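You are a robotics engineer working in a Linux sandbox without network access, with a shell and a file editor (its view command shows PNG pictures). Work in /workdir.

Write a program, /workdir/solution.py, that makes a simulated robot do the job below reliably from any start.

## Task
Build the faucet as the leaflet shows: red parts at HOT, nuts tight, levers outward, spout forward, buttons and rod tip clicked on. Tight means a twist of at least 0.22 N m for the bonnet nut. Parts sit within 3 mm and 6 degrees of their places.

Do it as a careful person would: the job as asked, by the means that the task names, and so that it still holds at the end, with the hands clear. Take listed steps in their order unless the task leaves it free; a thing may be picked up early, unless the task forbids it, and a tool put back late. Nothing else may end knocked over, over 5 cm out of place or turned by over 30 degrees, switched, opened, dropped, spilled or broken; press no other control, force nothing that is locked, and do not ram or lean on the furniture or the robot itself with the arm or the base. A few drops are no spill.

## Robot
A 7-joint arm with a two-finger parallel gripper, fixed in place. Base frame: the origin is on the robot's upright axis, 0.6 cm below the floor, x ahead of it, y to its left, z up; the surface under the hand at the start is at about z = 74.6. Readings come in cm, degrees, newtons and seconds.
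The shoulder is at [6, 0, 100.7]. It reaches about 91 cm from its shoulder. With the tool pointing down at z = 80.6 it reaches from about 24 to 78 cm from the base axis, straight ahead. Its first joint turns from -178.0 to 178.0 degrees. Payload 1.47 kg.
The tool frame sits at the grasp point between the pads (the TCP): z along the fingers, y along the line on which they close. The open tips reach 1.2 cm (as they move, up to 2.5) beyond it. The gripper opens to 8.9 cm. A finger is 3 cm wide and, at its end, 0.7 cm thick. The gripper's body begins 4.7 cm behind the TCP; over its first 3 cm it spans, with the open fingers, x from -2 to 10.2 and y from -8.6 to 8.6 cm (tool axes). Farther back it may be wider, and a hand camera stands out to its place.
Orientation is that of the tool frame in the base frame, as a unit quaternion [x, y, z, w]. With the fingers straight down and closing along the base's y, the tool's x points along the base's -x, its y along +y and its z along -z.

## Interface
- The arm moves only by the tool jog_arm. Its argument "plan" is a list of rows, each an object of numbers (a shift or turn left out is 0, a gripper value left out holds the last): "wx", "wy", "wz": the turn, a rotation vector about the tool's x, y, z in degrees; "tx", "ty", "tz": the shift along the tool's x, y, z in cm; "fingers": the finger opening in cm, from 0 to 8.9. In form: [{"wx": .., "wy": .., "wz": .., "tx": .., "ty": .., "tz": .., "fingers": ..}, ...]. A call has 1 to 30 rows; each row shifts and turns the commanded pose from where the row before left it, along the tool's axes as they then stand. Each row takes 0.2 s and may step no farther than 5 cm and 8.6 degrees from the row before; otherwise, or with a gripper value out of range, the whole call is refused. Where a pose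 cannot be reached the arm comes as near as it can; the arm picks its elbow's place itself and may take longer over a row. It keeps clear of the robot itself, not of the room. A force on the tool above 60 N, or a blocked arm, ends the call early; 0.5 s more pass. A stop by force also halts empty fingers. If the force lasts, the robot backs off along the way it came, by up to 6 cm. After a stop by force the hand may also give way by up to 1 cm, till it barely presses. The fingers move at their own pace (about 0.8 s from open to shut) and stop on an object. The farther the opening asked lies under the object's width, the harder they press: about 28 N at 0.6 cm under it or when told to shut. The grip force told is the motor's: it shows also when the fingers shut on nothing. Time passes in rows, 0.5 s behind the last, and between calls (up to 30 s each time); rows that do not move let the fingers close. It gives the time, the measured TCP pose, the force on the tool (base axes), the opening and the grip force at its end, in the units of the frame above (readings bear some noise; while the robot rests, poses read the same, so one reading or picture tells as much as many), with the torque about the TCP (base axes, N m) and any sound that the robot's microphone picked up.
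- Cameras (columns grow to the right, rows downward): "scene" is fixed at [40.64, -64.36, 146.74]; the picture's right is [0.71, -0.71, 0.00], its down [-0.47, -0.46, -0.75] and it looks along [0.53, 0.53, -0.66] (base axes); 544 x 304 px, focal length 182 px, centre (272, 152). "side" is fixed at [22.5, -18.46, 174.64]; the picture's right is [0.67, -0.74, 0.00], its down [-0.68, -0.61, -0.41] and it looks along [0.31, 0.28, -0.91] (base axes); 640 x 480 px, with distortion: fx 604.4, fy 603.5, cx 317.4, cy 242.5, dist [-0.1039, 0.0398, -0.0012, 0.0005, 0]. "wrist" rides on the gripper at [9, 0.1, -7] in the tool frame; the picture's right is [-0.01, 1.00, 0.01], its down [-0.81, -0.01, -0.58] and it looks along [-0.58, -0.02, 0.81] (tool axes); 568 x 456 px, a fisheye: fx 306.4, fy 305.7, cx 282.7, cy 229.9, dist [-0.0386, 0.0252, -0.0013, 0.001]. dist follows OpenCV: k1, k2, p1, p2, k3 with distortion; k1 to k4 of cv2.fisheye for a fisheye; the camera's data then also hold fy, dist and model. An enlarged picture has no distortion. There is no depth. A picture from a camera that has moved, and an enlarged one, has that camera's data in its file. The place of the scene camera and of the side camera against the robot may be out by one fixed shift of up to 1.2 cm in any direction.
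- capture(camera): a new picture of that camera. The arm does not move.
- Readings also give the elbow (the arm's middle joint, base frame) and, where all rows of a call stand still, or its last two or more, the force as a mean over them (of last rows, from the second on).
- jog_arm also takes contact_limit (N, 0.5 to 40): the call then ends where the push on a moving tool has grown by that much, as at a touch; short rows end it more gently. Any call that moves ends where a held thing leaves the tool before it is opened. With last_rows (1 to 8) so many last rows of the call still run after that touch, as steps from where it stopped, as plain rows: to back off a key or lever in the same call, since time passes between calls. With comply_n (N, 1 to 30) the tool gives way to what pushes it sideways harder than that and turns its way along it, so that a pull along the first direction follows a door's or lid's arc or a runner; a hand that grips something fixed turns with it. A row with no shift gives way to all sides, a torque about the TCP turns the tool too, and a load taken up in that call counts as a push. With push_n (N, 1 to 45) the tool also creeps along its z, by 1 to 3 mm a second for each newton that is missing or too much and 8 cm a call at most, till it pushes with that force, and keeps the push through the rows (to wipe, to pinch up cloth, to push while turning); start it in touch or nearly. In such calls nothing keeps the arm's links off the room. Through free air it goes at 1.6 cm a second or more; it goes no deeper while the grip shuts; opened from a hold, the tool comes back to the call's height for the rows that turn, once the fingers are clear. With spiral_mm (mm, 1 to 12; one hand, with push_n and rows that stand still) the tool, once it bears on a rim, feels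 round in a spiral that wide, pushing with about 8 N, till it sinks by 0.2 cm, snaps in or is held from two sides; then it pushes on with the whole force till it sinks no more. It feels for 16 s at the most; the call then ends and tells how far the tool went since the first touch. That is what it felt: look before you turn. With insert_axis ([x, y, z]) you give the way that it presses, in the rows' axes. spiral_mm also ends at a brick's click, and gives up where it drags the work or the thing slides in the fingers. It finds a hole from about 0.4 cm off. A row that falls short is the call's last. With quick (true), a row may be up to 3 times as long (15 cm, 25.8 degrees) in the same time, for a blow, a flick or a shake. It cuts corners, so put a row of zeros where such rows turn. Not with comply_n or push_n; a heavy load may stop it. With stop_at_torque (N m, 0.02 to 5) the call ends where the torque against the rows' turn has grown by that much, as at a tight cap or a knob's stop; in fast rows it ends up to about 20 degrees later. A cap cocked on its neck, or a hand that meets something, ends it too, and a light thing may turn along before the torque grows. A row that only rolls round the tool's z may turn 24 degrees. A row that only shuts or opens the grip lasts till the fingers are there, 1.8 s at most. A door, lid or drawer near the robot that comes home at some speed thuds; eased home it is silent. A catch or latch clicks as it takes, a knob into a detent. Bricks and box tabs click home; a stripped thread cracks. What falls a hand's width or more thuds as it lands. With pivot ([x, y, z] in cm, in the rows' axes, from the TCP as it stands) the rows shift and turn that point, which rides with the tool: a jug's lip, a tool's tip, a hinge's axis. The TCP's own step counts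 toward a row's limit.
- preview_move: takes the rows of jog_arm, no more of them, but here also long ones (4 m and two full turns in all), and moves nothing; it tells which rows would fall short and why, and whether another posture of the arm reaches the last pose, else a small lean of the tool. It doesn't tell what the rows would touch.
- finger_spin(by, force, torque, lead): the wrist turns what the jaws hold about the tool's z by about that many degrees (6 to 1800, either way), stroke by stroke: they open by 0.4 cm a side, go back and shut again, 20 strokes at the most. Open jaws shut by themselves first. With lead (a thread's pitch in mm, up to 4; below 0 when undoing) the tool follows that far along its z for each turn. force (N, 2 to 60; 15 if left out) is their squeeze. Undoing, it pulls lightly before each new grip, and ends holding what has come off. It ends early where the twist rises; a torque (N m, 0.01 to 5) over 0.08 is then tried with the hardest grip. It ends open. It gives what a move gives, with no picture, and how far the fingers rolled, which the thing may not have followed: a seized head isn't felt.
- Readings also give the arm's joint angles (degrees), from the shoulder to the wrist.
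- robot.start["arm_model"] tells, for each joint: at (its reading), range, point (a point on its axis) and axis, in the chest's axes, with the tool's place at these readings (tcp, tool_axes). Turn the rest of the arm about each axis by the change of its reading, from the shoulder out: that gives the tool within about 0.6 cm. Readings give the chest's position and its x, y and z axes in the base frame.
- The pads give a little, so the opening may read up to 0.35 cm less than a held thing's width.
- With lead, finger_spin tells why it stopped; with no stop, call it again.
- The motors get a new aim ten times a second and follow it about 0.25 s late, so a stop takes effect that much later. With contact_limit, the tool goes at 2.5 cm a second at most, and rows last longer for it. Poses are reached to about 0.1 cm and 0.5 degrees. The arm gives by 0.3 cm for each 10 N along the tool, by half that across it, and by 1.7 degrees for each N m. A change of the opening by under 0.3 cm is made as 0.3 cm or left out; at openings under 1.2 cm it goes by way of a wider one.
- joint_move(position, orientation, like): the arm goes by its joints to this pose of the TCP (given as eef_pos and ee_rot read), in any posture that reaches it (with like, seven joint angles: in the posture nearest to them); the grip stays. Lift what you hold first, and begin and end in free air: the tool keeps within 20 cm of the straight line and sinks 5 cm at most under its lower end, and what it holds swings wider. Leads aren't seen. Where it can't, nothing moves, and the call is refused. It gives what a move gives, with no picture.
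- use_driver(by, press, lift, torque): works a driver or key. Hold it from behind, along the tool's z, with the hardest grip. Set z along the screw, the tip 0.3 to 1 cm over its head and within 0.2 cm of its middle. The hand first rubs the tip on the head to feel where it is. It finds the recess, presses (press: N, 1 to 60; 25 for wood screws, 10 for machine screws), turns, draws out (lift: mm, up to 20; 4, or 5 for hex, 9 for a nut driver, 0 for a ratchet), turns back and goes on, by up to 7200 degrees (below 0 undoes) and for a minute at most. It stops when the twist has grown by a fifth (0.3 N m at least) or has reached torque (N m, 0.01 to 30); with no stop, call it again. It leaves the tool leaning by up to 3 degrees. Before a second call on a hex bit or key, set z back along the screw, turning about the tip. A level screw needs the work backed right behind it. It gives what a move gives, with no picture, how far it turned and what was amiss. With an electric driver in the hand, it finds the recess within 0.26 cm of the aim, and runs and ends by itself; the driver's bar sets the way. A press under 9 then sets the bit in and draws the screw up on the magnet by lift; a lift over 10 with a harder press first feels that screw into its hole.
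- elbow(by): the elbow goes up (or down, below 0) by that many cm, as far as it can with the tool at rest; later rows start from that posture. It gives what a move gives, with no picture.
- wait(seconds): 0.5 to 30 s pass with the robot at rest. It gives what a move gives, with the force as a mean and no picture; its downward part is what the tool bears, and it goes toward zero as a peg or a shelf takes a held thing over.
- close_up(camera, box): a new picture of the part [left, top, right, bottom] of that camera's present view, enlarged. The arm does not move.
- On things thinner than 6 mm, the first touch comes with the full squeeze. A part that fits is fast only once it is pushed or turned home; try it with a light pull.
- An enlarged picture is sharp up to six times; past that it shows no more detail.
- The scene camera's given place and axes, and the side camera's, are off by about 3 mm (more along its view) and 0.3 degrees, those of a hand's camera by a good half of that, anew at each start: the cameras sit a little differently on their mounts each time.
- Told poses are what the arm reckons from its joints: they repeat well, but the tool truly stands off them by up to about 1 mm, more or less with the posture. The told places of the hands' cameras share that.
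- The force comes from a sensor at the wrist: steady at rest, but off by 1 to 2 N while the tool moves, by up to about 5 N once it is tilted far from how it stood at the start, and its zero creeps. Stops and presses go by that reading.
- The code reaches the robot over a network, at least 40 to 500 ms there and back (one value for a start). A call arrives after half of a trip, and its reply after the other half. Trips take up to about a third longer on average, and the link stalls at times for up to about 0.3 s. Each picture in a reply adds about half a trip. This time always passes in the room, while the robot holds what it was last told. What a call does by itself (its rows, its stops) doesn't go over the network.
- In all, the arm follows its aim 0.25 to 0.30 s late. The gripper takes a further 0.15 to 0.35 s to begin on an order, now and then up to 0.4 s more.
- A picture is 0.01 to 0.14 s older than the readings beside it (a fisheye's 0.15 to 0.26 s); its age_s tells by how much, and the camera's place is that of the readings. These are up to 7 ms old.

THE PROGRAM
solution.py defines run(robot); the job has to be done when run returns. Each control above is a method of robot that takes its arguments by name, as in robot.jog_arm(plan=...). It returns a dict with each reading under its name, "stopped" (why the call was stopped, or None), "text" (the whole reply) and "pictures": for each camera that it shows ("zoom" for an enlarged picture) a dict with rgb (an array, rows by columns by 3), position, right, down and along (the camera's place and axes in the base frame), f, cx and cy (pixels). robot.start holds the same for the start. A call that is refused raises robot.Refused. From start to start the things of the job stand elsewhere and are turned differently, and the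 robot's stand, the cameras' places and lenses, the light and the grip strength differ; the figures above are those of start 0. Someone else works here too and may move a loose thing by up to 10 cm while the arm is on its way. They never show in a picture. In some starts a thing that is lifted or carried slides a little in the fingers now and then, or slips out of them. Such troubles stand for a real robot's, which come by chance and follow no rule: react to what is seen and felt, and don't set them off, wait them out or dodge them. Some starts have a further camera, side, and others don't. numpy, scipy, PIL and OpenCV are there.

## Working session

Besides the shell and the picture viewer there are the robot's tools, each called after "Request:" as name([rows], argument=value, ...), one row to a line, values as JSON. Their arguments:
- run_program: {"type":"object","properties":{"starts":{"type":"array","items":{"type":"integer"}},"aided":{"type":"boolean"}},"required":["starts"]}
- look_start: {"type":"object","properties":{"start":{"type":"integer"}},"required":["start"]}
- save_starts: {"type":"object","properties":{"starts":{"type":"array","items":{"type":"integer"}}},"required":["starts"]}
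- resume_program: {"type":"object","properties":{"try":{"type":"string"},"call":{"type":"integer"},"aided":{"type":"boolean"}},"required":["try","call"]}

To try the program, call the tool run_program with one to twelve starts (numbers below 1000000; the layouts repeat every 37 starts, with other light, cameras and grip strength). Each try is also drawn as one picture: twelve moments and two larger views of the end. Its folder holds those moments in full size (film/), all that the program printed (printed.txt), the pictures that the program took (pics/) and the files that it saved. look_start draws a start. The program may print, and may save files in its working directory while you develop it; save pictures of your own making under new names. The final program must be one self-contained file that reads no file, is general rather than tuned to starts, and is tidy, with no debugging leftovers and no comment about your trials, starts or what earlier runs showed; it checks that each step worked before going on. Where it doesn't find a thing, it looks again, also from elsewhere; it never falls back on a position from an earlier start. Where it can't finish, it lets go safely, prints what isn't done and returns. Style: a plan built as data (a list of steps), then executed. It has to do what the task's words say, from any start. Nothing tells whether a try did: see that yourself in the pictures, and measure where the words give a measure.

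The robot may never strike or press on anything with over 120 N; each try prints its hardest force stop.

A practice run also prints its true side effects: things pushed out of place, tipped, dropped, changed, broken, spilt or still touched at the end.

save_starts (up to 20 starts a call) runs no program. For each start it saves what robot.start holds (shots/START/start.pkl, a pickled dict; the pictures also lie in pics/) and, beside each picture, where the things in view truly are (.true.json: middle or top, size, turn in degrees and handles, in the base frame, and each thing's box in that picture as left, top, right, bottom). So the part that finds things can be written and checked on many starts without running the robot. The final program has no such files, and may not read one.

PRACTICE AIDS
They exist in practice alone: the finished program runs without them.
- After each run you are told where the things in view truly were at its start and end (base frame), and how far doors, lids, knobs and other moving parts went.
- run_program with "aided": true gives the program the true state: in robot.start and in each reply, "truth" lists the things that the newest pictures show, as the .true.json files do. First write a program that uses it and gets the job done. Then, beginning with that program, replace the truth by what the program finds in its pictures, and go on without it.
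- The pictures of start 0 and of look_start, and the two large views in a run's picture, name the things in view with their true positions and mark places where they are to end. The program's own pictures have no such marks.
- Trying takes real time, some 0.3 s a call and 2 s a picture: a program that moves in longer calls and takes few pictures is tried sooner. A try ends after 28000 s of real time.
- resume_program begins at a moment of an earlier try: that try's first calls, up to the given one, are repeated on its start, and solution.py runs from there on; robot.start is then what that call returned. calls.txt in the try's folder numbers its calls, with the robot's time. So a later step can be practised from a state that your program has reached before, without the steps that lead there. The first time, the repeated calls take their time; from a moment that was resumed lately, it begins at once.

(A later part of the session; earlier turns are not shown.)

```bash
cd /workdir && cat dev/c_view.py dev/d_arm.py
```

```text
# ---------------------------------------------------------------- pictures

HUES = {"red": 355, "blue": 215, "brass": 42}


class View:
    """An enlarged picture of the wrist camera, with the hand's pose when it was taken."""

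    SECTORS = 12

    def __init__(self, picture, mount_error, tool, opening):
        self.rgb = np.asarray(picture["rgb"], np.float32)
        self.told = camera_pose(picture)
        self.frame = self.told @ mount_error
        self.f, self.centre = picture["f"], np.array([picture["cx"] - 0.5, picture["cy"] - 0.5])
        self.size = np.array(self.rgb.shape[1::-1])
        self.tool, self.opening = tool, opening
        self._responses = {}

    @property
    def eye(self):
        return self.frame[:3, 3]

    def pixels(self, points, to_camera=None):
        p = moved(inverse(self.frame) if to_camera is None else to_camera, points)
        return self.centre + self.f * p[..., :2] / np.maximum(p[..., 2:], 1e-3)

    def on_level(self, pixels, z):
        """Where the rays through these pixels meet a level plane."""
        flat = (np.asarray(pixels, float) - self.centre) / self.f
        rays = flat @ self.frame[:3, :2].T + self.frame[:3, 2]
        return self.eye + rays * (z - self.eye[2]) / np.minimum(rays[..., 2:], -1e-3)

    def scale(self, point):
        """Pixels to the cm at a point."""
        return self.f / max(self.depth(point), 1e-3)

    def frames(self, points, border=3):
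        """Which points lie within the picture."""
        uv = self.pixels(points)
        return (uv > border).all(-1) & (uv < self.size - 1 - border).all(-1)

    def past_hand(self, points):
        """Which points are not behind the hand."""
        to_tool = inverse(self.tool)
        eye = moved(to_tool, self.eye)
        rays = moved(to_tool, points) - eye + 1e-9
        boxes = hand_boxes(self.opening)[:SEEN_BOXES] + [[0.03], [-0.03]]
        crossings = (boxes[None] - eye) / rays[:, None, None]
        enters, leaves = crossings.min(2).max(2), crossings.max(2).min(2)
        return ~((enters < np.minimum(leaves, 1)) & (enters > 0)).any(1)

    def shows(self, points):
        return self.frames(points) & self.past_hand(points)

    def depth(self, points):
        return (points - self.eye) @ self.frame[:3, 2]

    @cached_property
    def backdrop(self):
        """For each pixel, the depth at which the hand or a known thing ends the search for others."""
        depths = np.pad(np.full(self.size[::-1] - 2, 1e3, np.float32), 1)
        for box in hand_boxes(self.opening)[:SEEN_BOXES]:
            corners = moved(self.tool, box_corners(box[None]))
            hull = cv2.convexHull(self.pixels(corners).clip(-2e4, 2e4).astype(np.int32))
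            cv2.fillConvexPoly(depths, hull, self.depth(corners).mean())
        return depths

    def cover(self, points, radius):
        """Makes a known thing, given by points on it, a part of the backdrop."""
        points = points[self.frames(points, 0)]
        if len(points):
            columns, rows = np.rint(self.pixels(points)).astype(int).T
            depths = np.full(self.backdrop.shape, 1e3, np.float32)
            np.minimum.at(depths, (rows, columns), self.depth(points) - 0.5)
            span = 2 * min(int(radius * self.scale(points.mean(0)) + 0.5), 25) + 1
            disc = cv2.getStructuringElement(cv2.MORPH_ELLIPSE, (span, span))
            np.minimum(self.backdrop, cv2.erode(depths, disc), out=self.backdrop)

    def uncovered(self, points):
        return self.depth(points) < self.sample(self.backdrop, points)

    def outline(self, body, frame, screens=(), gap=None):
        """The body's visible edge points (in its own frame), their pixels and their normals."""
        eye = moved(inverse(frame), self.eye)
        points, tangents = body.sketch(eye, gap) if gap else body.edges(eye, body.gap)
        world = moved(frame, points)
        seen = np.full(len(world), True) if gap else self.shows(world)
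        for other, place in screens:
            back = inverse(place)
            seen &= ~other.hides(moved(back, world), moved(back, self.eye))
        uv = self.pixels(world[seen])
        along = unit(self.pixels(moved(frame, points[seen] + 0.01 * tangents[seen])) - uv)
        return points[seen], uv, along[:, ::-1] * [-1, 1]

    @cached_property
    def smooth(self):
        return cv2.GaussianBlur(self.rgb, (0, 0), 1.1)

    @cached_property
    def tints(self):
        """For each colour that matters in the job, a map (0 to 1) of where it is."""
        hue, saturation, value = cv2.split(cv2.cvtColor(self.smooth / 255, cv2.COLOR_RGB2HSV))
        strong = ramp(saturation, 0.35, 0.65) * ramp(value, 0.06, 0.14)
        warmth = np.log((self.smooth[..., 0] + 12) / (self.smooth[..., 2] + 12))
        tone, grain = np.log(value + 0.08), self.f / 80
        mottle = cv2.GaussianBlur(np.abs(tone - cv2.GaussianBlur(tone, (0, 0), grain)), (0, 0), grain)
        coarse = cv2.resize(np.uint8(255 * value), None, fx=0.7 / grain, fy=0.7 / grain, interpolation=cv2.INTER_AREA)
        lightness = 255 * value / (1.0 + cv2.resize(cv2.medianBlur(coarse, 15), value.shape[::-1]))
        return {"warm": ramp(warmth, -0.1, 0.5), "cool": ramp(warmth, 0.1, -0.5),
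                "dark": ramp(lightness, 0.8, 0.5) * (1 - strong), "steel": ramp(lightness, 0.3, 0.7) * (1 - strong),
                "pale": ramp(lightness, 0.9, 1.25) * (1 - strong),
                "speckled": ramp(mottle, 0.06, 0.16), "plain": ramp(mottle, 0.16, 0.06),
                **{name: strong * ramp(np.abs(wrapped(hue - middle)), 32, 17) for name, middle in HUES.items()}}

    @cached_property
    def chroma(self):
        tone = np.log(cv2.blur(self.smooth, (3, 3)) + 8)
        return tone - tone.mean(2, keepdims=True)

    def sample(self, image, points):
        """The values of a map of this picture at points in space; 0 outside of it."""
        uv = np.rint(self.pixels(points)).astype(int)
        inside = np.clip(uv, 0, self.size - 1)
        return (image[inside[..., 1], inside[..., 0]].T * (inside == uv).all(-1).T).T

    @cached_property
    def gradients(self):
        """Colour gradients along the columns and the rows, in units of a just visible edge."""
        tone = np.sqrt(self.smooth + 12)
        both = np.dstack([cv2.Sobel(tone, cv2.CV_32F, 1, 0), cv2.Sobel(tone, cv2.CV_32F, 0, 1)]) / 8
        return both / (0.035 + 2.6 * min(np.percentile(length(both[::3, ::3]), 25), 0.06))

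    @cached_property
    def ridges(self):
        """The strength (0 to 1) of the thinned edges, and the direction across them."""
        gx, gy = self.gradients[..., :3], self.gradients[..., 3:]
        xx, yy, xy = (gx * gx).sum(2), (gy * gy).sum(2), (gx * gy).sum(2)
        angle = 0.5 * np.arctan2(2 * xy, xx - yy)
        size = np.sqrt(np.hypot(xx - yy, 2 * xy))
        rows, columns = np.indices(size.shape, np.float32)

        def beside(step):
            return cv2.remap(size, columns + step * np.cos(angle), rows + step * np.sin(angle),
                             cv2.INTER_LINEAR, borderMode=cv2.BORDER_REPLICATE)

        crest = (size >= beside(1)) & (size >= beside(-1))
        sharp = size - 0.8 * np.minimum(beside(4), beside(-4))
        return np.clip((sharp - 0.6) / 1.6, 0, 1) * crest, angle

    @cached_property
    def from_edges(self):
        """How many pixels each pixel lies from an edge."""
        edges = (self.ridges[0] > 0.25) & (cv2.erode(self.backdrop, np.ones((9, 9))) > 18)
        return cv2.distanceTransform(np.uint8(~edges), cv2.DIST_L2, 3)

    def responses(self, slack):
        """For each direction, a map of how well an edge point fits, less the chance of clutter."""
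        if slack not in self._responses:
            strength, angle = self.ridges
            disc = cv2.getStructuringElement(cv2.MORPH_ELLIPSE, (2 * slack + 1,) * 2)
            maps = []
            for sector in range(self.SECTORS):
                agree = np.clip(4 * np.cos(2 * angle - np.float32(2 * np.pi * sector / self.SECTORS)) - 2.8, 0, 1)
                near = cv2.GaussianBlur(cv2.dilate(strength * agree, disc), (0, 0), 0.5 * slack)
                maps.append(near - 0.7 * cv2.blur(near, (12 * slack + 25,) * 2))
            self._responses[slack] = (np.array(maps) * 120).astype(np.int8)
        return self._responses[slack]

    def edge_offsets(self, uv, normals, reach):
        """How far along each normal the likeliest edge lies, and how clear it is (0 to 1)."""
        steps = np.arange(-np.ceil(reach) - 4, np.ceil(reach) + 5)
        along = normals[:, ::-1] * [-1, 1]
        across = lengthwise = 0
        for aside in (-2, 0, 2):
            at = ((uv + aside * along)[:, None] + steps[:, None] * normals[:, None]).astype(np.float32)
            g = cv2.remap(self.gradients, at[..., 0], at[..., 1], cv2.INTER_LINEAR).reshape(len(uv), -1, 2, 3)
            across = across + np.einsum("nsdc,nd->nsc", g, normals) / 3
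            lengthwise = lengthwise + np.einsum("nsdc,nd->nsc", g, along) / 3
        size = length(across)
        before, here, after = size[:, 3:-5], size[:, 4:-4], size[:, 5:-3]
        sharp = here - 0.8 * np.minimum(size[:, :-8], size[:, 8:]) - 2 * length(lengthwise)[:, 4:-4]
        clear = np.clip((sharp - 0.2) / 1.4, 0, 1) * ((here >= before) & (here > after))
        offsets = steps[4:-4] + np.clip(0.5 * (after - before) / np.maximum(2 * here - before - after, 1e-6), -1, 1)
        best = np.argmax(clear * np.exp(-1.5 * (offsets / reach) ** 2), 1)
        return offsets[np.arange(len(uv)), best], clear[np.arange(len(uv)), best]


def camera_pose(picture):
    axes = np.column_stack([picture["right"], picture["down"], picture["along"]])
    return pose(Rotation.from_matrix(axes).as_matrix(), picture["position"])


def adjust(sights, spread, reach):
    """Fits parameters so that the edges of bodies fall on those in pictures.

    sights(x) lists (view, body, pose, screens) for the parameters x, and spread tells how far
    each parameter is likely to be from zero. Gives x and the share of the edges that then fit.
    """
    spread = np.asarray(spread, float)
    free = np.flatnonzero(spread)
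    x, share = np.zeros(len(spread)), 0.0
    for stage in (1, 1, 0.6, 0.6, 0.35, 0.35, 0.2, 0.1, 0, 0):
        varied = [sights(x + 1e-3 * np.eye(len(x))[i]) for i in free]
        normal, pull = np.diag(spread[free] ** -2.0), -x[free] / spread[free] ** 2
        hits = []
        for k, (view, body, frame, screens) in enumerate(sights(x)):
            points, uv, normals = view.outline(body, frame, screens)
            if len(uv) < 8:
                continue
            scale = view.scale(moved(frame, points.mean(0)))
            finest = max(2.0, 0.04 * scale)
            window = max(finest, stage * reach * scale)
            offsets, clear = view.edge_offsets(uv, normals, window)
            slopes = np.column_stack([((view.pixels(moved(v[k][2], points)) - uv) * normals).sum(1) / 1e-3
                                      for v in varied])
            weights = clear * np.maximum(1 - (offsets / (1.2 * window)) ** 2, 0) ** 2
            normal += slopes.T * weights @ slopes / window ** 2
            pull += slopes.T @ (weights * offsets) / window ** 2
            hits.append(clear * np.maximum(1 - (offsets / finest) ** 2, 0))
        if not hits:
            return x, 0.0
        x[free] += np.linalg.solve(normal, pull)
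        share = float(np.concatenate(hits).mean())
    return x, share


def refine(views, body, frame, spread, reach=0.25, screens=()):
    """The pose near the given one at which the body fits the views best, and how well it fits."""
    pivot = moved(frame, body.middle)
    change, share = adjust(lambda x: [(v, body, nudged(frame, x, pivot), screens) for v in views], spread, reach)
    return nudged(frame, change, pivot), share


def scan(views, body, frame, shifts, slack, screens=()):
    """How well the body's edges fit the views for each of many shifts of its pose."""
    total, count = np.zeros(len(shifts)), np.ones(len(shifts))
    for view in views:
        points, _, normals = view.outline(body, frame, screens, max(body.gap, 1.5 * slack))
        wanted = slack * view.scale(moved(frame, body.middle))
        maps = view.responses(min((1, 2, 3, 5, 8, 12), key=lambda s: abs(np.log(s / wanted))))
        sectors = np.round(np.arctan2(normals[:, 1], normals[:, 0]) / np.pi * view.SECTORS).astype(int) % view.SECTORS
        local, slides = moved(inverse(view.frame) @ frame, points), shifts @ view.frame[:3, :3]
        x, y, z = slides.T.astype(np.float32)[:, :, None] + local.T.astype(np.float32)[:, None]
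        zoom = np.float32(view.f) / np.maximum(z, 1)
        columns, rows = (np.clip(p * zoom + np.float32(c + 0.5), 0, int(n) - 1).astype(np.int32)
                         for p, c, n in zip((x, y), view.centre, view.size))
        seen = z < view.backdrop[rows, columns]
        total += (maps[sectors, rows, columns] * seen).sum(1) / 120
        count += seen.sum(1) + 0.4 * len(points) / len(views)
    return total / count


def colour_match(views, marks, frame, shifts):
    """How well marks, as (colour, points), fit the views for each of many shifts of their frame."""
    match = np.ones(len(shifts))
    for colour, points in marks:
        places = moved(frame, points) + shifts[:, None]
        seen = [view.uncovered(places) for view in views]
        found = sum((view.sample(view.tints[colour], places) * s).sum(1) for view, s in zip(views, seen))
        match *= (found / np.maximum(sum(s.sum(1) for s in seen), 1)) ** (1 / len(marks))
    return match


def best_fit(views, body, frames, shifts, slack, screens=()):
    """The best of all the shifts of all the frames, and its score."""
    scores = np.array([scan(views, body, frame, shifts, slack, screens) for frame in frames])
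    which, where = np.unravel_index(scores.argmax(), scores.shape)
    return shift(shifts[where]) @ frames[which], scores.max()


def ticks(half, step):
    return np.arange(-round(half / step), round(half / step) + 1) * step


def square(half, step):
    return lattice(ticks(half, step), ticks(half, step), [0])


# ---------------------------------------------------------------- the arm

class Setback(Exception):
    """Something did not go as planned; the step may be tried again."""


def pointing_down(position, yaw, lean=0.0):
    """A tool pose with x (the camera's side) at this heading and the fingers leaning that way."""
    return shift(position) @ turn(yaw * Z) @ turn(-lean * Y) @ turn(180 * X)


def line_of_poses(start, end, step=3.0, swivel=7.0):
    change = turn_of(inverse(start) @ end)
    way = end[:3, 3] - start[:3, 3]
    count = int(np.ceil(max(length(way) / step, length(change) / swivel, 1e-6)))
    return [shift(way * k / count) @ start @ turn(change * k / count) for k in range(1, count + 1)]


class Linkage:
    """The arm's kinematics, with the elbow kept on top."""

    FREE = [0, 1, 3, 4, 5, 6]
    WRIST, REACH = -24.7 * Z, 71.0

    def __init__(self, start):
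        model = start["arm_model"]
        chest = pose(np.transpose(start["chest axes"]), start["chest position"])
        self.at, self.limits = np.array(model["at"]), np.array(model["range"]) + [8, -8]
        self.limits[5, 0], self.limits[6] = 6, self.limits[6] + [10, -10]
        self.points = moved(chest, model["point"])
        self.axes = unit(np.array(model["axis"]) @ chest[:3, :3].T)
        self.tool = chest @ pose(Rotation.from_matrix(np.transpose(model["tool_axes"])).as_matrix(), model["tcp"])
        self.shoulder = self.points[0]

    def bearing(self, point):
        return heading(point - self.shoulder)

    def range_of(self, point):
        return length((point - self.shoulder)[..., :2])

    def raised(self, tool, rise):
        """The pose lifted by so much, and drawn in as far as the arm's reach demands."""
        wrist = moved(tool, self.WRIST) + rise * Z - self.shoulder
        beyond = length(wrist[:2]) - np.sqrt(max((self.REACH - 0.5) ** 2 - wrist[2] ** 2, 0))
        return shift(rise * Z - np.clip(beyond, 0, rise) * unit(wrist * [1, 1, 0])) @ tool

    def forward(self, angles):
        """The tool's pose and how it changes with each joint (cm and degrees a degree)."""
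        chain, points, axes = np.eye(4), [], []
        for point, axis, change in zip(self.points, self.axes, angles - self.at):
            points.append(moved(chain, point))
            axes.append(chain[:3, :3] @ axis)
            joint = turn(axis * change)
            joint[:3, 3] = point - joint[:3, :3] @ point
            chain = chain @ joint
        tool = chain @ self.tool
        return tool, np.hstack([np.radians(np.cross(axes, tool[:3, 3] - points)), axes]).T

    def solve(self, tool):
        """Joint angles for a tool pose, or None if it is not in easy reach."""
        wrist = moved(tool, self.WRIST)
        if length(wrist - self.shoulder) > self.REACH:
            return None
        bearing = self.bearing(wrist)
        angles = np.array([bearing, 15, 0, 105, 0, 60, 0], float)
        upright = swing(tool[:3, 2], -Z) @ tool
        angles[6] = wrapped(bearing - heading(upright[:3, 0]))
        for _ in range(25):
            here, slopes = self.forward(angles)
            error = np.r_[tool[:3, 3] - here[:3, 3], turn_of(tool @ inverse(here))]
            if length(error) < 0.02:
                angles[6] = wrapped(angles[6])
                within = (angles > self.limits[:, 0]).all() and (angles < self.limits[:, 1]).all()
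                return angles if within and angles[3] > 40 else None
            slopes = slopes[:, self.FREE]
            step = np.linalg.solve(slopes.T @ slopes + 1e-4 * np.eye(6), slopes.T @ error)
            angles[self.FREE] += step * min(1, 25 / np.abs(step).max())
        return None


class Arm:
    """The robot's controls, in terms of poses in the base frame."""

    SIGHT, NOTCH, GIVE = 17, 0.3, 0.06

    def __init__(self, robot):
        self.robot, self.state = robot, robot.start
        self.linkage = Linkage(robot.start)
        self.lens = robot.start["pictures"]["wrist"]
        self.mounts = [inverse(self.tool) @ camera_pose(self.lens)]
        self.mount_error = np.eye(4)
        self.aim = self.tool
        self.clicks = 0

    @property
    def tool(self):
        return pose(Rotation.from_quat(self.state["ee_rot"]).as_matrix(), self.state["eef_pos"])

    @property
    def joints(self):
        return np.array(self.state["joint angles"], float)

    @property
    def opening(self):
        return self.state["grip_width"]

    @property
    def force(self):
        return np.array(self.state.get("mean force", self.state["force"]), float)

    @property
    def mount(self):
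        """The camera's told pose in the tool frame, as a mean over the rounded readings."""
        mounts = np.array(self.mounts)
        return pose(Rotation.from_matrix(mounts[:, :3, :3]).mean().as_matrix(), mounts[:, :3, 3].mean(0))

    def call(self, control, aim=None, **arguments):
        """Calls a control that is to leave the tool commanded to the aim. Gives the reply."""
        try:
            reply = getattr(self.robot, control)(**arguments)
        except self.robot.Refused as refusal:
            raise Setback(f"{control} was refused: {refusal}") from refusal
        self.state = reply
        self.clicks += any(sound in str(reply.get("heard")) for sound in ("snap", "click"))
        self.aim = self.tool if aim is None or reply["stopped"] else aim
        return reply

    def slide(self, goal, step=3.0, opening=None, settle=0, **options):
        """Moves the tool along a straight line. Gives the reason for an early stop, or None."""
        poses = [self.aim, *line_of_poses(self.aim, goal, step), *[goal] * settle]
        changes = [inverse(before) @ after for before, after in zip(poses, poses[1:])]
        rows = [dict(zip(("tx", "ty", "tz", "wx", "wy", "wz"), np.r_[c[:3, 3], turn_of(c)].tolist())) for c in changes]
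        if opening is not None:
            rows[0]["fingers"] = float(np.clip(opening, 0, WIDEST))
        for first in range(0, len(rows), 30):
            plan = rows[first:first + 30]
            stopped = self.call("jog_arm", poses[first + len(plan)], plan=plan, **options)["stopped"]
            if stopped:
                return stopped
        return None

    def move(self, goal, **options):
        """A slide that nothing should stop."""
        stopped = self.slide(goal, **options)
        if stopped:
            raise Setback(f"the arm was stopped ({stopped})")

    def feel(self, goal, limit=5.0, **options):
        """A slow slide that ends at a touch."""
        return self.slide(goal, 0.5, contact_limit=limit, **options)

    def trim(self, goal):
        """Takes out the small error that the joints leave at a goal."""
        for _ in range(3):
            error = goal[:3, 3] - self.tool[:3, 3]
            if length(error) > 0.06:
                self.move(shift(np.clip(0.8 * error, -0.2, 0.2)) @ self.aim)

    def sink(self, goal, limit, idle):
        """Lowers the tool in small steps to the goal, or till it pushes with the limit or a click is heard.

        It gives way to forces from the side; idle is the force that is read in free air.
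        """
        clicks = self.clicks
        for _ in range(int((self.tool[2, 3] - goal[2, 3]) / self.NOTCH + limit / 3) + 2):
            error, force = goal[:3, 3] - self.tool[:3, 3], self.force - idle
            if error[2] > -0.06 or force[2] > limit:
                break
            if self.clicks > clicks:
                limit = 0
            aside = 0.6 * (error + self.GIVE * force)
            self.move(shift([*aside[:2], max(error[2], -self.NOTCH)]) @ self.aim)

    def relax(self, idle):
        """Yields to the force on the tool till next to none is left."""
        for _ in range(8):
            force = self.force - idle
            if length(force) > 2.0:
                self.move(shift(np.clip(self.GIVE * force * [0.4, 0.4, 0.7], -1, 1)) @ self.aim)

    def grip(self, opening):
        self.call("jog_arm", self.aim, plan=[{"fingers": float(np.clip(opening, 0, WIDEST))}])

    def rest(self):
        """Stands still for a moment. Gives the force on the tool."""
        self.call("jog_arm", self.aim, plan=[{}, {}])
        return self.force

    def travel(self, goal, lack, opening=None):
        """Goes up, across by the joints, and down; lack(tool) tells by how much a pose is too low."""
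        linkage, extra = self.linkage, 0.0
        for _ in range(6):
            start, end = (linkage.raised(tool, lack(tool) + extra) for tool in (self.aim, goal))
            first, last = linkage.solve(start), linkage.solve(end)
            if last is None:
                raise Setback("the arm can't get there")
            way = np.linspace(self.joints if first is None else first, last, 16)
            worst = max(lack(linkage.forward(angles)[0]) for angles in way)
            if worst < 1.0 or first is None:
                break
            extra += worst
        self.move(start, opening=opening)
        legs = int(np.abs((last - self.joints) * [1, 2, 1, 2, 1, 1, 0.4]).max() / 45) + 1
        for angles in np.linspace(self.joints, last, legs + 1)[1:]:
            self.swing_to(angles)
        if length(goal[:3, 3] - end[:3, 3]) > 0.5 and self.feel(goal, 7.0):
            raise Setback("the hand met something on its way down")

    def swing_to(self, angles):
        tool = self.linkage.forward(angles)[0]
        try:
            stopped = self.call("joint_move", tool, position=tool[:3, 3].tolist(), like=angles.tolist(),
                                orientation=Rotation.from_matrix(tool[:3, :3]).as_quat().tolist())["stopped"]
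        except Setback:
            stopped = self.slide(tool)
        if stopped:
            raise Setback(f"the arm was stopped ({stopped})")

    def viewpoint(self, spot, distance, swivel=0.0, slants=(0, -10, 10, -20, 20, 30, -30, 40)):
        """A pose in reach from which the camera looks down on the spot, as little aslant as it can."""
        target = moved(self.mount, [0, 0, 0]) + distance * moved(turn(-self.SIGHT * Y), Z)
        for yaw in self.linkage.bearing(spot) + swivel * np.array([1, 0.5, 0]):
            for slant in slants:
                tool = pointing_down(spot, yaw, self.SIGHT + slant) @ shift(-target)
                if self.linkage.range_of(tool[:3, 3]) > 25 and self.linkage.solve(tool) is not None:
                    return tool
        raise Setback("the camera can't be brought there")

    def fisheye(self, points):
        """The pixels of points in the wrist camera's own picture."""
        p = moved(inverse(self.tool @ self.mount @ self.mount_error), points)
        angle = np.arctan2(length(p[:, :2]), p[:, 2])
        bent = angle * np.polyval([*self.lens["dist"][::-1], 1], angle ** 2)
        return unit(p[:, :2]) * bent[:, None] * [self.lens["f"], self.lens["fy"]] + [self.lens["cx"], self.lens["cy"]]

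    def look(self, points, margin):
        """An enlarged picture of the points, with a margin round them, once the arm is at rest."""
        self.rest()
        around = np.reshape(points, (-1, 1, 3)) + margin * unit(lattice(*[(-1, 0, 1)] * 3))
        uv = self.fisheye(around.reshape(-1, 3))
        size = np.array(self.lens["rgb"].shape[1::-1])
        low = np.clip(uv.min(0), 0, size - 40)
        return self.enlarge([*low, *np.clip(uv.max(0), low + 40, size)])

    def enlarge(self, box):
        picture = self.robot.close_up(camera="wrist", box=[float(edge) for edge in box])["pictures"]["zoom"]
        self.mounts.append(inverse(self.tool) @ camera_pose(picture))
        return View(picture, self.mount_error, camera_pose(picture) @ inverse(self.mount), self.opening)
```

```bash
cd /workdir && cat dev/e_find.py dev/f_bench.py
```

```text
# ---------------------------------------------------------------- finding the faucet

TABLE_ABOUT = 74.0


def faucet_marks(hot):
    """Points of the faucet's frame that have a telling colour, if HOT is on this side."""
    label = lattice((-0.5, 0.5), np.linspace(-1.8, 1.8, 5), [0]) + LABEL * X
    rim = circle(8) * 1.1 + 4.2 * Z
    around = np.vstack([lattice((-8, 9), ticks(9, 3), [-DECK]), lattice(ticks(4, 2), (-13.5, 13.5), [-DECK])])
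    return [("warm", label + hot * SPAN * Y), ("cool", label - hot * SPAN * Y),
            ("warm", rim + SPAN * Y), ("warm", rim - SPAN * Y), ("warm", circle(8) * 0.85 + 5.2 * Z),
            ("speckled", lattice((-4, 0, 5), [9.5], [0])), ("speckled", lattice((-4, 0, 5), [-9.5], [0])),
            ("speckled", lattice([4.8], ticks(6, 3), [0])), ("plain", around)]


def match_marks(views, hot, frames, shifts):
    """The best score of the faucet's colours over all shifts of the frames, the side and the pose."""
    best = (0.0, hot, frames[0])
    for frame in frames:
        seen = [np.mean([v.sample(v.tints[colour], moved(frame, points) + shifts[:, None]).mean(1) for v in views], 0)
                for colour, points in faucet_marks(hot)]
        scores = np.prod(seen, 0) ** (1 / len(seen))
        if scores.max() > best[0]:
            best = (scores.max(), hot, shift(shifts[scores.argmax()]) @ frame)
    return best


def spot_faucet(view):
    """The faucet's score, HOT side and rough pose from one wide view."""
    span = int(view.f / 5)
    rows, columns = np.nonzero((view.tints["warm"] * cv2.blur(view.tints["speckled"], (span, span)))[::2, ::2] > 0.25)
    tops = view.on_level(2 * np.column_stack([np.r_[columns, 0], np.r_[rows, 0]]), TABLE_ABOUT + DECK + 5.2)
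    frames = [shift(-5.2 * Z) @ turn(yaw * Z) for yaw in range(0, 360, 5)]
    guesses = [match_marks([view], hot, frames, tops[::len(tops) // 2500 + 1]) for hot in (1, -1)]
    return max(guesses, key=lambda guess: guess[0])


def align_faucet(views, hot, frame):
    """The faucet's pose to a few millimetres, from near views and a rough pose."""
    _, _, frame = match_marks(views, hot, [frame @ turn(yaw * Z) for yaw in ticks(12, 3)],
                              lattice(ticks(2.5, 0.5), ticks(2.5, 0.5), ticks(3, 0.75)))
    for reach, step, swivel in ((1.8, 0.3, 2.5), (0.45, 0.15, 0.8)):
        frame, _ = best_fit(views, POSTS, [frame @ turn(yaw * Z) for yaw in ticks(3 * swivel, swivel)],
                            lattice(ticks(reach, step), ticks(reach, step), ticks(1.4 * reach, 2 * step)), step + 0.05)
    return frame


def calibrate(post_views, finger_views, hot, faucet):
    """Fits the error of the camera's told place on the hand, and the faucet's pose, to the views.

    Gives both, and the share of the posts' edges that fit in the worst view.
    """
    def corrected(error):
        for view in post_views + finger_views:
            view.frame = view.told @ error
        return error

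    def changed(x):
        return shift(x[:3]) @ turn(x[3:6]), nudged(faucet, x[6:], faucet[:3, 3])

    def sights(x):
        error, frame = changed(x)
        wanted = [(v, POSTS, frame) for v in post_views] + [(v, f, v.tool) for v, f in zip(finger_views, fingers)]
        return [(v, body, v.frame @ inverse(v.frame @ error) @ at, ()) for v, body, at in wanted]

    fingers = [finger_body(v.opening) for v in finger_views]
    corrected(np.eye(4))
    offsets = lattice(*[ticks(0.8, 0.1)] * 3)
    scores = sum(scan([v], f, v.tool, -offsets @ v.frame[:3, :3].T, 0.12) for v, f in zip(finger_views, fingers))
    mount_error = corrected(shift(offsets[np.argmax(scores - 0.1 * length(offsets) ** 2)]))
    faucet = align_faucet(post_views, hot, faucet)
    for reach in (0.4, 0.25, 0.15):
        change, _ = adjust(sights, [0.2] * 3 + [0.3] * 3 + [0.3, 0.3, 0.5, 0, 0, 2], reach)
        further, faucet = changed(change)
        mount_error = corrected(mount_error @ further)
    return mount_error, faucet, min(refine([v], POSTS, faucet, [0.05] * 3 + [0] * 3, 0.1)[1] for v in post_views)


def hand_over(level):
    """A measure of how far a tool pose leaves the hand under a level."""
    return lambda tool: max(0.0, level - moved(tool, box_corners(hand_boxes(4)))[:, 2].min())


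def find_faucet(arm):
    """Looks round for the faucet and sets the camera right by it. Gives its pose and its HOT side."""
    def glance(spot, distance, margin):
        arm.travel(arm.viewpoint(spot, distance), hand_over(TABLE_ABOUT + 26), WIDEST)
        return spot_faucet(arm.look(spot, margin))

    ahead = arm.linkage.bearing(arm.tool[:3, 3])
    for reach, aside in lattice((44, 58), (0, -40, 40, -80, 80)):
        spot = arm.linkage.shoulder * [1, 1, 0] + moved(turn((ahead + aside) * Z), [reach, 0, TABLE_ABOUT])
        score, hot, faucet = glance(spot, 42, 27)
        if score > 0.35 and 30 < arm.linkage.range_of(faucet[:3, 3]) < 72:
            score, hot, faucet = glance(faucet[:3, 3], 35, 17)
        if score > 0.55:
            post_views, finger_views = [], []
            for swivel in (-110, 0, 110):
                arm.travel(arm.viewpoint(faucet[:3, 3], 25, swivel, (-17, -10, 0)), hand_over(TABLE_ABOUT + 14))
                post_views.append(arm.look(moved(faucet, POSTS.skin), 3))
            for opening in (6, 2.5):
                arm.grip(opening)
                finger_views.append(arm.look(moved(arm.tool, finger_body(opening).skin), 0.6))
            mount_error, faucet, share = calibrate(post_views, finger_views, hot, faucet)
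            if share > 0.3:
                arm.mount_error = mount_error
                return faucet, max((1, -1), key=lambda side: match_marks(post_views, side, [faucet], square(0, 1))[0])
    raise Setback("the faucet was not found")


# ---------------------------------------------------------------- the kinds of things

Grasp = namedtuple("Grasp", "frame width cost")


def both_ways(*values):
    return [sign * value for value in values for sign in (1, -1)]


def pinches(centre, depth, width, spins=(0,), leans=(0, *both_ways(15, 30, 45)), offsets=(0, *both_ways(0.6, 1.1)),
            cost=0.0, at=np.eye(4)):
    """Tool poses in a thing's frame that close across its z axis, with the fingertips past a centre."""
    return [Grasp(at @ pointing_down(centre, spin, lean) @ shift([offset, 0, depth - fingertip(width)]), width,
                  cost + abs(abs(lean) - abs(leans[0])) / 20 + 2 * offset ** 2)
            for spin in spins for lean in leans for offset in offsets]


class Kind:
    """A sort of thing: its shape, its telling colours and the least score that finds it.

    ups are the directions of its frame that point up as it rests. A lathed thing is the same all
    round its z axis.
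    """

    def __init__(self, name, body, marks=(), least=0.0, grasps=(), count=1, lathed=True, ups=(Z,)):
        self.name, self.body, self.marks, self.least = name, body, marks, least
        self.grasps = sorted(grasps, key=lambda grasp: grasp.cost)
        self.count, self.lathed, self.ups = count, lathed, unit(ups)

    def rests(self, up):
        """Its poses on a level surface with this side up, all round, with its middle over the origin."""
        tilt = turn(180 * X) if up[2] < -0.99 else swing(up, Z)
        skin = moved(tilt, self.body.skin)
        anchor = skin[length((skin - skin.mean(0))[:, :2]).argmin()]
        count = 1 if self.lathed and abs(up[2]) > 0.99 else int(np.clip(8 * self.body.radius, 16, 60))
        return [turn(360 * k / count * Z) @ shift([-anchor[0], -anchor[1], -skin[:, 2].min()]) @ tilt
                for k in range(count)]

    def alike(self, frame):
        """The poses in which it lies just as in this one."""
        return [frame @ turn(spin * Z) for spin in (range(0, 360, 15) if self.lathed else [0])]


def hoop(radius, z):
    return circle(6) * radius + z * Z


PLATE_GRASPS = [grasp for y in (0, *both_ways(2.5, 5, 6.3)) for grasp in
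                pinches([0.71, y, 1.0], 0.6, 5.8, (90, -90), (0, 10, -10), [0], abs(y) / 2)]
HANDLE_GRASPS = (pinches(3.0 * Z, 0.9, 4.3, (0, 180), offsets=[0])
                 + pinches(3.0 * Z, 0.9, 4.3, (35, -35, 145, -145), offsets=[0], cost=0.5)
                 + pinches([3.6, 0, 5.2], 0.7, 1.2, (0, 180), offsets=[0], cost=7))
SPOUT_GRASPS = (pinches(6.8 * Z, 0.65, 1.9, (90, -90), both_ways(52, 44, 60, 68), both_ways(0.8))
                + pinches(5.9 * Z, 0.65, 1.9, (90, -90), both_ways(90, 75, 105, 120, 135), (0, *both_ways(0.8)))
                + pinches([-4, 0, 11.16], 0.9, 1.9, (0, 180), [0], [0]))
for station in (25, 55, 85, 115, 145):
    on_bend = shift([-4, 0, 7.16]) @ turn(-station * Y)
    SPOUT_GRASPS += pinches(3.8 * X, 0.65, 2.3, (90, -90), both_ways(90), [0], 1 + station / 100, on_bend)
    SPOUT_GRASPS += pinches(3.95 * X, 0.5, 2.0, (90, -90), both_ways(62, 118, 48, 132), both_ways(1.0), 3, on_bend)

KINDS = {kind.name: kind for kind in [
    Kind("block", BLOCK, [("warm", lattice(ticks(9, 4.5), (-2.2, 2.2), [1.2]))], 0.27, lathed=False),
    Kind("cover plate", PLATE, [], 0.3, PLATE_GRASPS, lathed=False),
    Kind("handle", HANDLE, [], 0.26, HANDLE_GRASPS, 2, lathed=False),
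    Kind("spout", SPOUT, [], 0.2, SPOUT_GRASPS, lathed=False, ups=[(0.035, 1, -0.06), (0.035, -1, -0.06)]),
    Kind("nut", NUT, [("brass", hoop(1.25, 1.5))], 0.25, pinches(0.9 * Z, 0.5, 3.36), 2),
    Kind("ring", RING, [("pale", hoop(1.4, 0.85))], 0.22, pinches(0.5 * Z, 0.3, 3.32)),
    *[Kind(f"{colour} cartridge", CARTRIDGE, [(colour, hoop(0.8, 1.9)), ("brass", hoop(0.1, 4.7))], 0.16,
           pinches(2.6 * Z, 0.45, 1.46) + pinches(1.8 * Z, 0.7, 2.3, cost=0.5)) for colour in ("red", "blue")],
    *[Kind(f"{colour} button", BUTTON, [(colour, hoop(0.45, 1.3))], 0.25,
           pinches(1.05 * Z, 0.6, 1.9) + pinches(1.05 * Z, 0.3, 1.9, cost=0.5)) for colour in ("red", "blue")],
    Kind("seat", SEAT, [("dark", hoop(0.35, 1.1))], 0.3,
         pinches(0.85 * Z, 0.5, 1.5) + pinches(1.05 * Z, 0.3, 1.5, cost=0.5), 2),
    Kind("rod tip", ROD_TIP, [("steel", hoop(0.25, 1.7))], 0.22, pinches(0.9 * Z, 0.5, 1.6)),
    Kind("rod", ROD, [], 0.22, pinches(6.4 * Z, 0.7, 0.6)),
]}
# Large things are looked for first; the kinds of one group may be taken for each other.
RIVALS = [list(KINDS.values())[a:b] for a, b in ((0, 1), (1, 2), (2, 3), (3, 4), (4, 10), (10, 13))]


class Thing:
    def __init__(self, kind, frame):
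        self.kind, self.frame, self.score = kind, frame, 0.0

    @property
    def skin(self):
        return moved(self.frame, self.kind.body.skin)

    @property
    def middle(self):
        return moved(self.frame, self.kind.body.middle)

    def cover(self, views):
        """Keeps other things from being found in or behind this one."""
        points = self.skin[self.kind.body.skin[:, 2] > 1.3] if self.kind.body is BLOCK else self.skin
        for view in views:
            view.cover(points, max(0.25, self.kind.body.gap))

    def settle(self, views):
        """Moves the pose of this resting thing to where it best fits the views."""
        body, frame, middle = self.kind.body, self.frame, self.middle
        views = facing(views, middle)
        swivel = 0 if self.kind.lathed and abs(frame[2, 2]) > 0.99 else 15 / body.radius
        tilt = 4.0 if body in (SPOUT, PLATE) else 0
        shifts = lattice(ticks(0.45, 0.15), ticks(0.45, 0.15), ticks(0.1 * tilt, 0.4))
        for step in [swivel * Z] + ([tilt * X, tilt * Y, swivel * Z] if tilt else []):
            frames = [nudged(frame, np.r_[0, 0, 0, k * step], middle) for k in ticks(2 * step.any(), 1)]
            frame, _ = best_fit(views, body, frames, shifts, 0.15)
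        spread = [0.3, 0.3, 0.03 + 0.1 * tilt, tilt, tilt, swivel]
        self.frame, _ = refine(views, body, frame, spread, 0.15 + 0.03 * tilt)
        return self

    def rate(self, views):
        """Scores how well its edges and colours fit the views."""
        views, here = facing(views, self.middle), np.zeros((1, 3))
        self.score = (scan(views, self.kind.body, self.frame, here, 0.1)
                      * colour_match(views, self.kind.marks, self.frame, here) ** 0.5)[0]
        return self.score


def facing(views, point, most=4):
    """The views that show a point best."""
    showing = [view for view in views if view.frames(point, -view.scale(point))]
    return sorted(showing, key=lambda view: np.abs(view.pixels(point) / view.size - 0.5).max())[:most]


# ---------------------------------------------------------------- the table

class Bench:
    """What is known of the table and of the things on it."""

    CELL, HALF = 0.4, 76.0

    def __init__(self, faucet):
        self.faucet, self.level = faucet, faucet[2, 3] - DECK
        steps = ticks(self.HALF, self.CELL)
        self.cells = (lattice(steps, steps, [-DECK]) + faucet[:3, 3]).reshape(len(steps), -1, 3)
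        self.posts = Thing(Kind("posts", POSTS, lathed=False), faucet)
        self.fixed, self.loose = [Thing(Kind("stone", STONE), faucet), self.posts], []
        self.table = None
        self.last_seen = {}

    def index(self, points):
        steps = np.rint((points[..., :2] - self.cells[0, 0, :2]) / self.CELL).astype(int).clip(0, len(self.cells) - 1)
        return steps[..., 0], steps[..., 1]

    def depth_in(self, region):
        """How far each cell lies inside a region."""
        return self.CELL * cv2.distanceTransform(np.uint8(region), cv2.DIST_L2, 5)

    def around(self, point, radius):
        return length((self.cells - point)[..., :2]) < radius

    def largest(self, region, neck):
        """The largest piece of a region, without what is narrower than the neck."""
        _, labels = cv2.connectedComponents(np.uint8(self.depth_in(region) > neck / 2))
        return self.depth_in(labels != 1 + np.bincount(labels.ravel(), minlength=2)[1:].argmax()) <= neck / 2

    def heights(self):
        """For each cell, how high over the table the things there stand."""
        points = np.vstack([thing.skin for thing in self.fixed + self.loose])
        grid = np.zeros(self.cells.shape[:2], np.float32)
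        np.maximum.at(grid, self.index(points), points[:, 2] - self.level)
        return grid

    def all_of(self, kind):
        return [thing for thing in self.loose if thing.kind is kind]

    def missing(self, kind):
        return sum(thing.kind is kind for thing in self.fixed + self.loose) < kind.count

    def chart(self, views):
        """Finds the free part of the table top, and the leaflet, by the table's colour."""
        near = moved(self.faucet, circle(60) * 17 - DECK * Z)
        colour = np.median(np.vstack([v.sample(v.chroma, near)[v.shows(near)] for v in views]), 0)
        alike = 0.035 + 0.25 * length(colour)
        bare = np.any([v.sample(length(v.chroma - colour) < alike, self.cells) for v in views], 0)
        seen = np.any([v.frames(self.cells) for v in views], 0)
        hull = cv2.convexHull(cv2.findNonZero(np.uint8(self.largest(bare, 2))))
        self.table = cv2.fillConvexPoly(np.zeros(bare.shape, np.uint8), hull, 1) > 0
        local = moved(inverse(self.faucet), self.cells)
        sheet = local[self.largest(self.table & seen & ~bare & (local[..., 0] > 8), 7)]
        if len(sheet) * self.CELL ** 2 > 100:
            self.add_leaflet(sheet)

    def add_leaflet(self, sheet):
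        """Stands the leaflet on the straight front edge of these points of the faucet's frame."""
        def front(yaw, depth):
            points = moved(turn(-yaw * Z), sheet)
            return points[points[:, 0] < points[:, 0].min() + depth]

        yaw = max(ticks(40, 0.5), key=lambda angle: len(front(angle, 1.0)))
        low, high = front(yaw, 4.0).min(0), front(yaw, 4.0).max(0)
        frame = self.faucet @ turn(yaw * Z) @ shift([low[0], (low[1] + high[1]) / 2, -DECK])
        self.fixed.append(Thing(Kind("leaflet", leaflet_body(high[1] - low[1])), frame))
        behind, aside, _ = np.moveaxis(moved(inverse(frame), self.cells), -1, 0)
        self.table &= (behind < 0) | (np.abs(aside) - (high[1] - low[1]) / 2 > 0.4 * behind)

    def grounded(self, points):
        """The points, set down on the table, the block or the deck."""
        points = np.column_stack([points[:, :2], np.full(len(points), self.level)])
        for thing in self.fixed + self.loose:
            if thing.kind.body in (STONE, BLOCK):
                slab, frame = thing.kind.body.solids[0]
                points[slab.contains(moved(inverse(thing.frame @ frame), points + 0.5 * Z)), 2] += slab.height
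        return points

    def busy(self, views, region):
        """The cells of a region over which, at some height, the views agree in showing edges."""
        layers = self.cells[region] + np.array([0.8, 2.4, 4.0, 5.5])[:, None, None] * Z
        shown, edgy = 0, 0
        for view in views:
            seen = view.uncovered(layers)
            near = view.sample(view.from_edges, layers) * view.depth(layers) < 1.1 * view.f
            shown, edgy = shown + seen, edgy + (seen & near)
        grid = np.zeros(region.shape, bool)
        grid[region] = ((edgy > 0) & (edgy >= 0.75 * shown)).any(0)
        return grid

    def guesses(self, views, kind, up, busy, region):
        """The likeliest poses in a region of a kind with one side up."""
        body, scored = kind.body, []
        stride = 2 if body.radius > 4 else 1
        spots = self.grounded(self.cells[::stride, ::stride][(busy & region)[::stride, ::stride]])
        for rest in kind.rests(up):
            footprint = moved(rest, body.skin[::len(body.skin) // 24])
            shifts = spots[busy[self.index(spots[:, None] + footprint)].mean(1) > 0.85]
            patches = np.round(shifts[:, :2] / 8) @ [1, 1000]
            for patch in np.unique(patches):
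                group = shifts[patches == patch]
                centre = group.mean(0)
                frame, near = shift(centre) @ rest, facing(views, centre)
                scores = (scan(near, body, frame, group - centre, 0.55 * stride * self.CELL)
                          * colour_match(near, kind.marks, frame, group - centre) ** 0.5)
                scored += [(scores[k], shift(group[k]) @ rest)
                           for k in np.flatnonzero(scores > max(0.17, 0.6 * scores.max()))]
        kept = []
        for _, frame in sorted(scored, key=lambda guess: -guess[0]):
            if len(kept) < kind.count + 2 and all(body.apart(frame, other) > 1.5 for other in kept):
                kept.append(frame)
        return kept

    def accept(self, views, things):
        """Takes those of these rival things as found that fit the views best, and well enough."""
        while True:
            things = [t for t in things if self.missing(t.kind) and t.rate(views) > t.kind.least]
            if not things:
                return
            things.sort(key=lambda thing: thing.score)
            self.loose.append(things.pop())
            self.loose[-1].cover(views)

    def update(self, views, region):
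        """Checks the known things of a region against new views, and looks there for the missing ones."""
        due = [t for t in self.loose if region[self.index(t.middle)]
               and max(view.shows(t.skin[::9]).mean() for view in views) > 0.7]
        self.loose = [thing for thing in self.loose if thing not in due]
        for thing in self.fixed + self.loose:
            thing.cover(views)
        for rivals in RIVALS:
            self.accept(views, [thing.settle(views) for thing in due if thing.kind in rivals])
        self.last_seen.update({thing.kind: thing.middle for thing in due if thing not in self.loose})
        inner, busy = region & (self.depth_in(self.table) > 0.8), self.table & (self.depth_in(~region) < 11)
        for rivals in RIVALS:
            if any(map(self.missing, rivals)):
                busy = self.busy(views, busy)
                self.accept(views, [Thing(kind, frame).settle(views) for kind in filter(self.missing, rivals)
                                    for up in kind.ups for frame in self.guesses(views, kind, up, busy, inner)])
```

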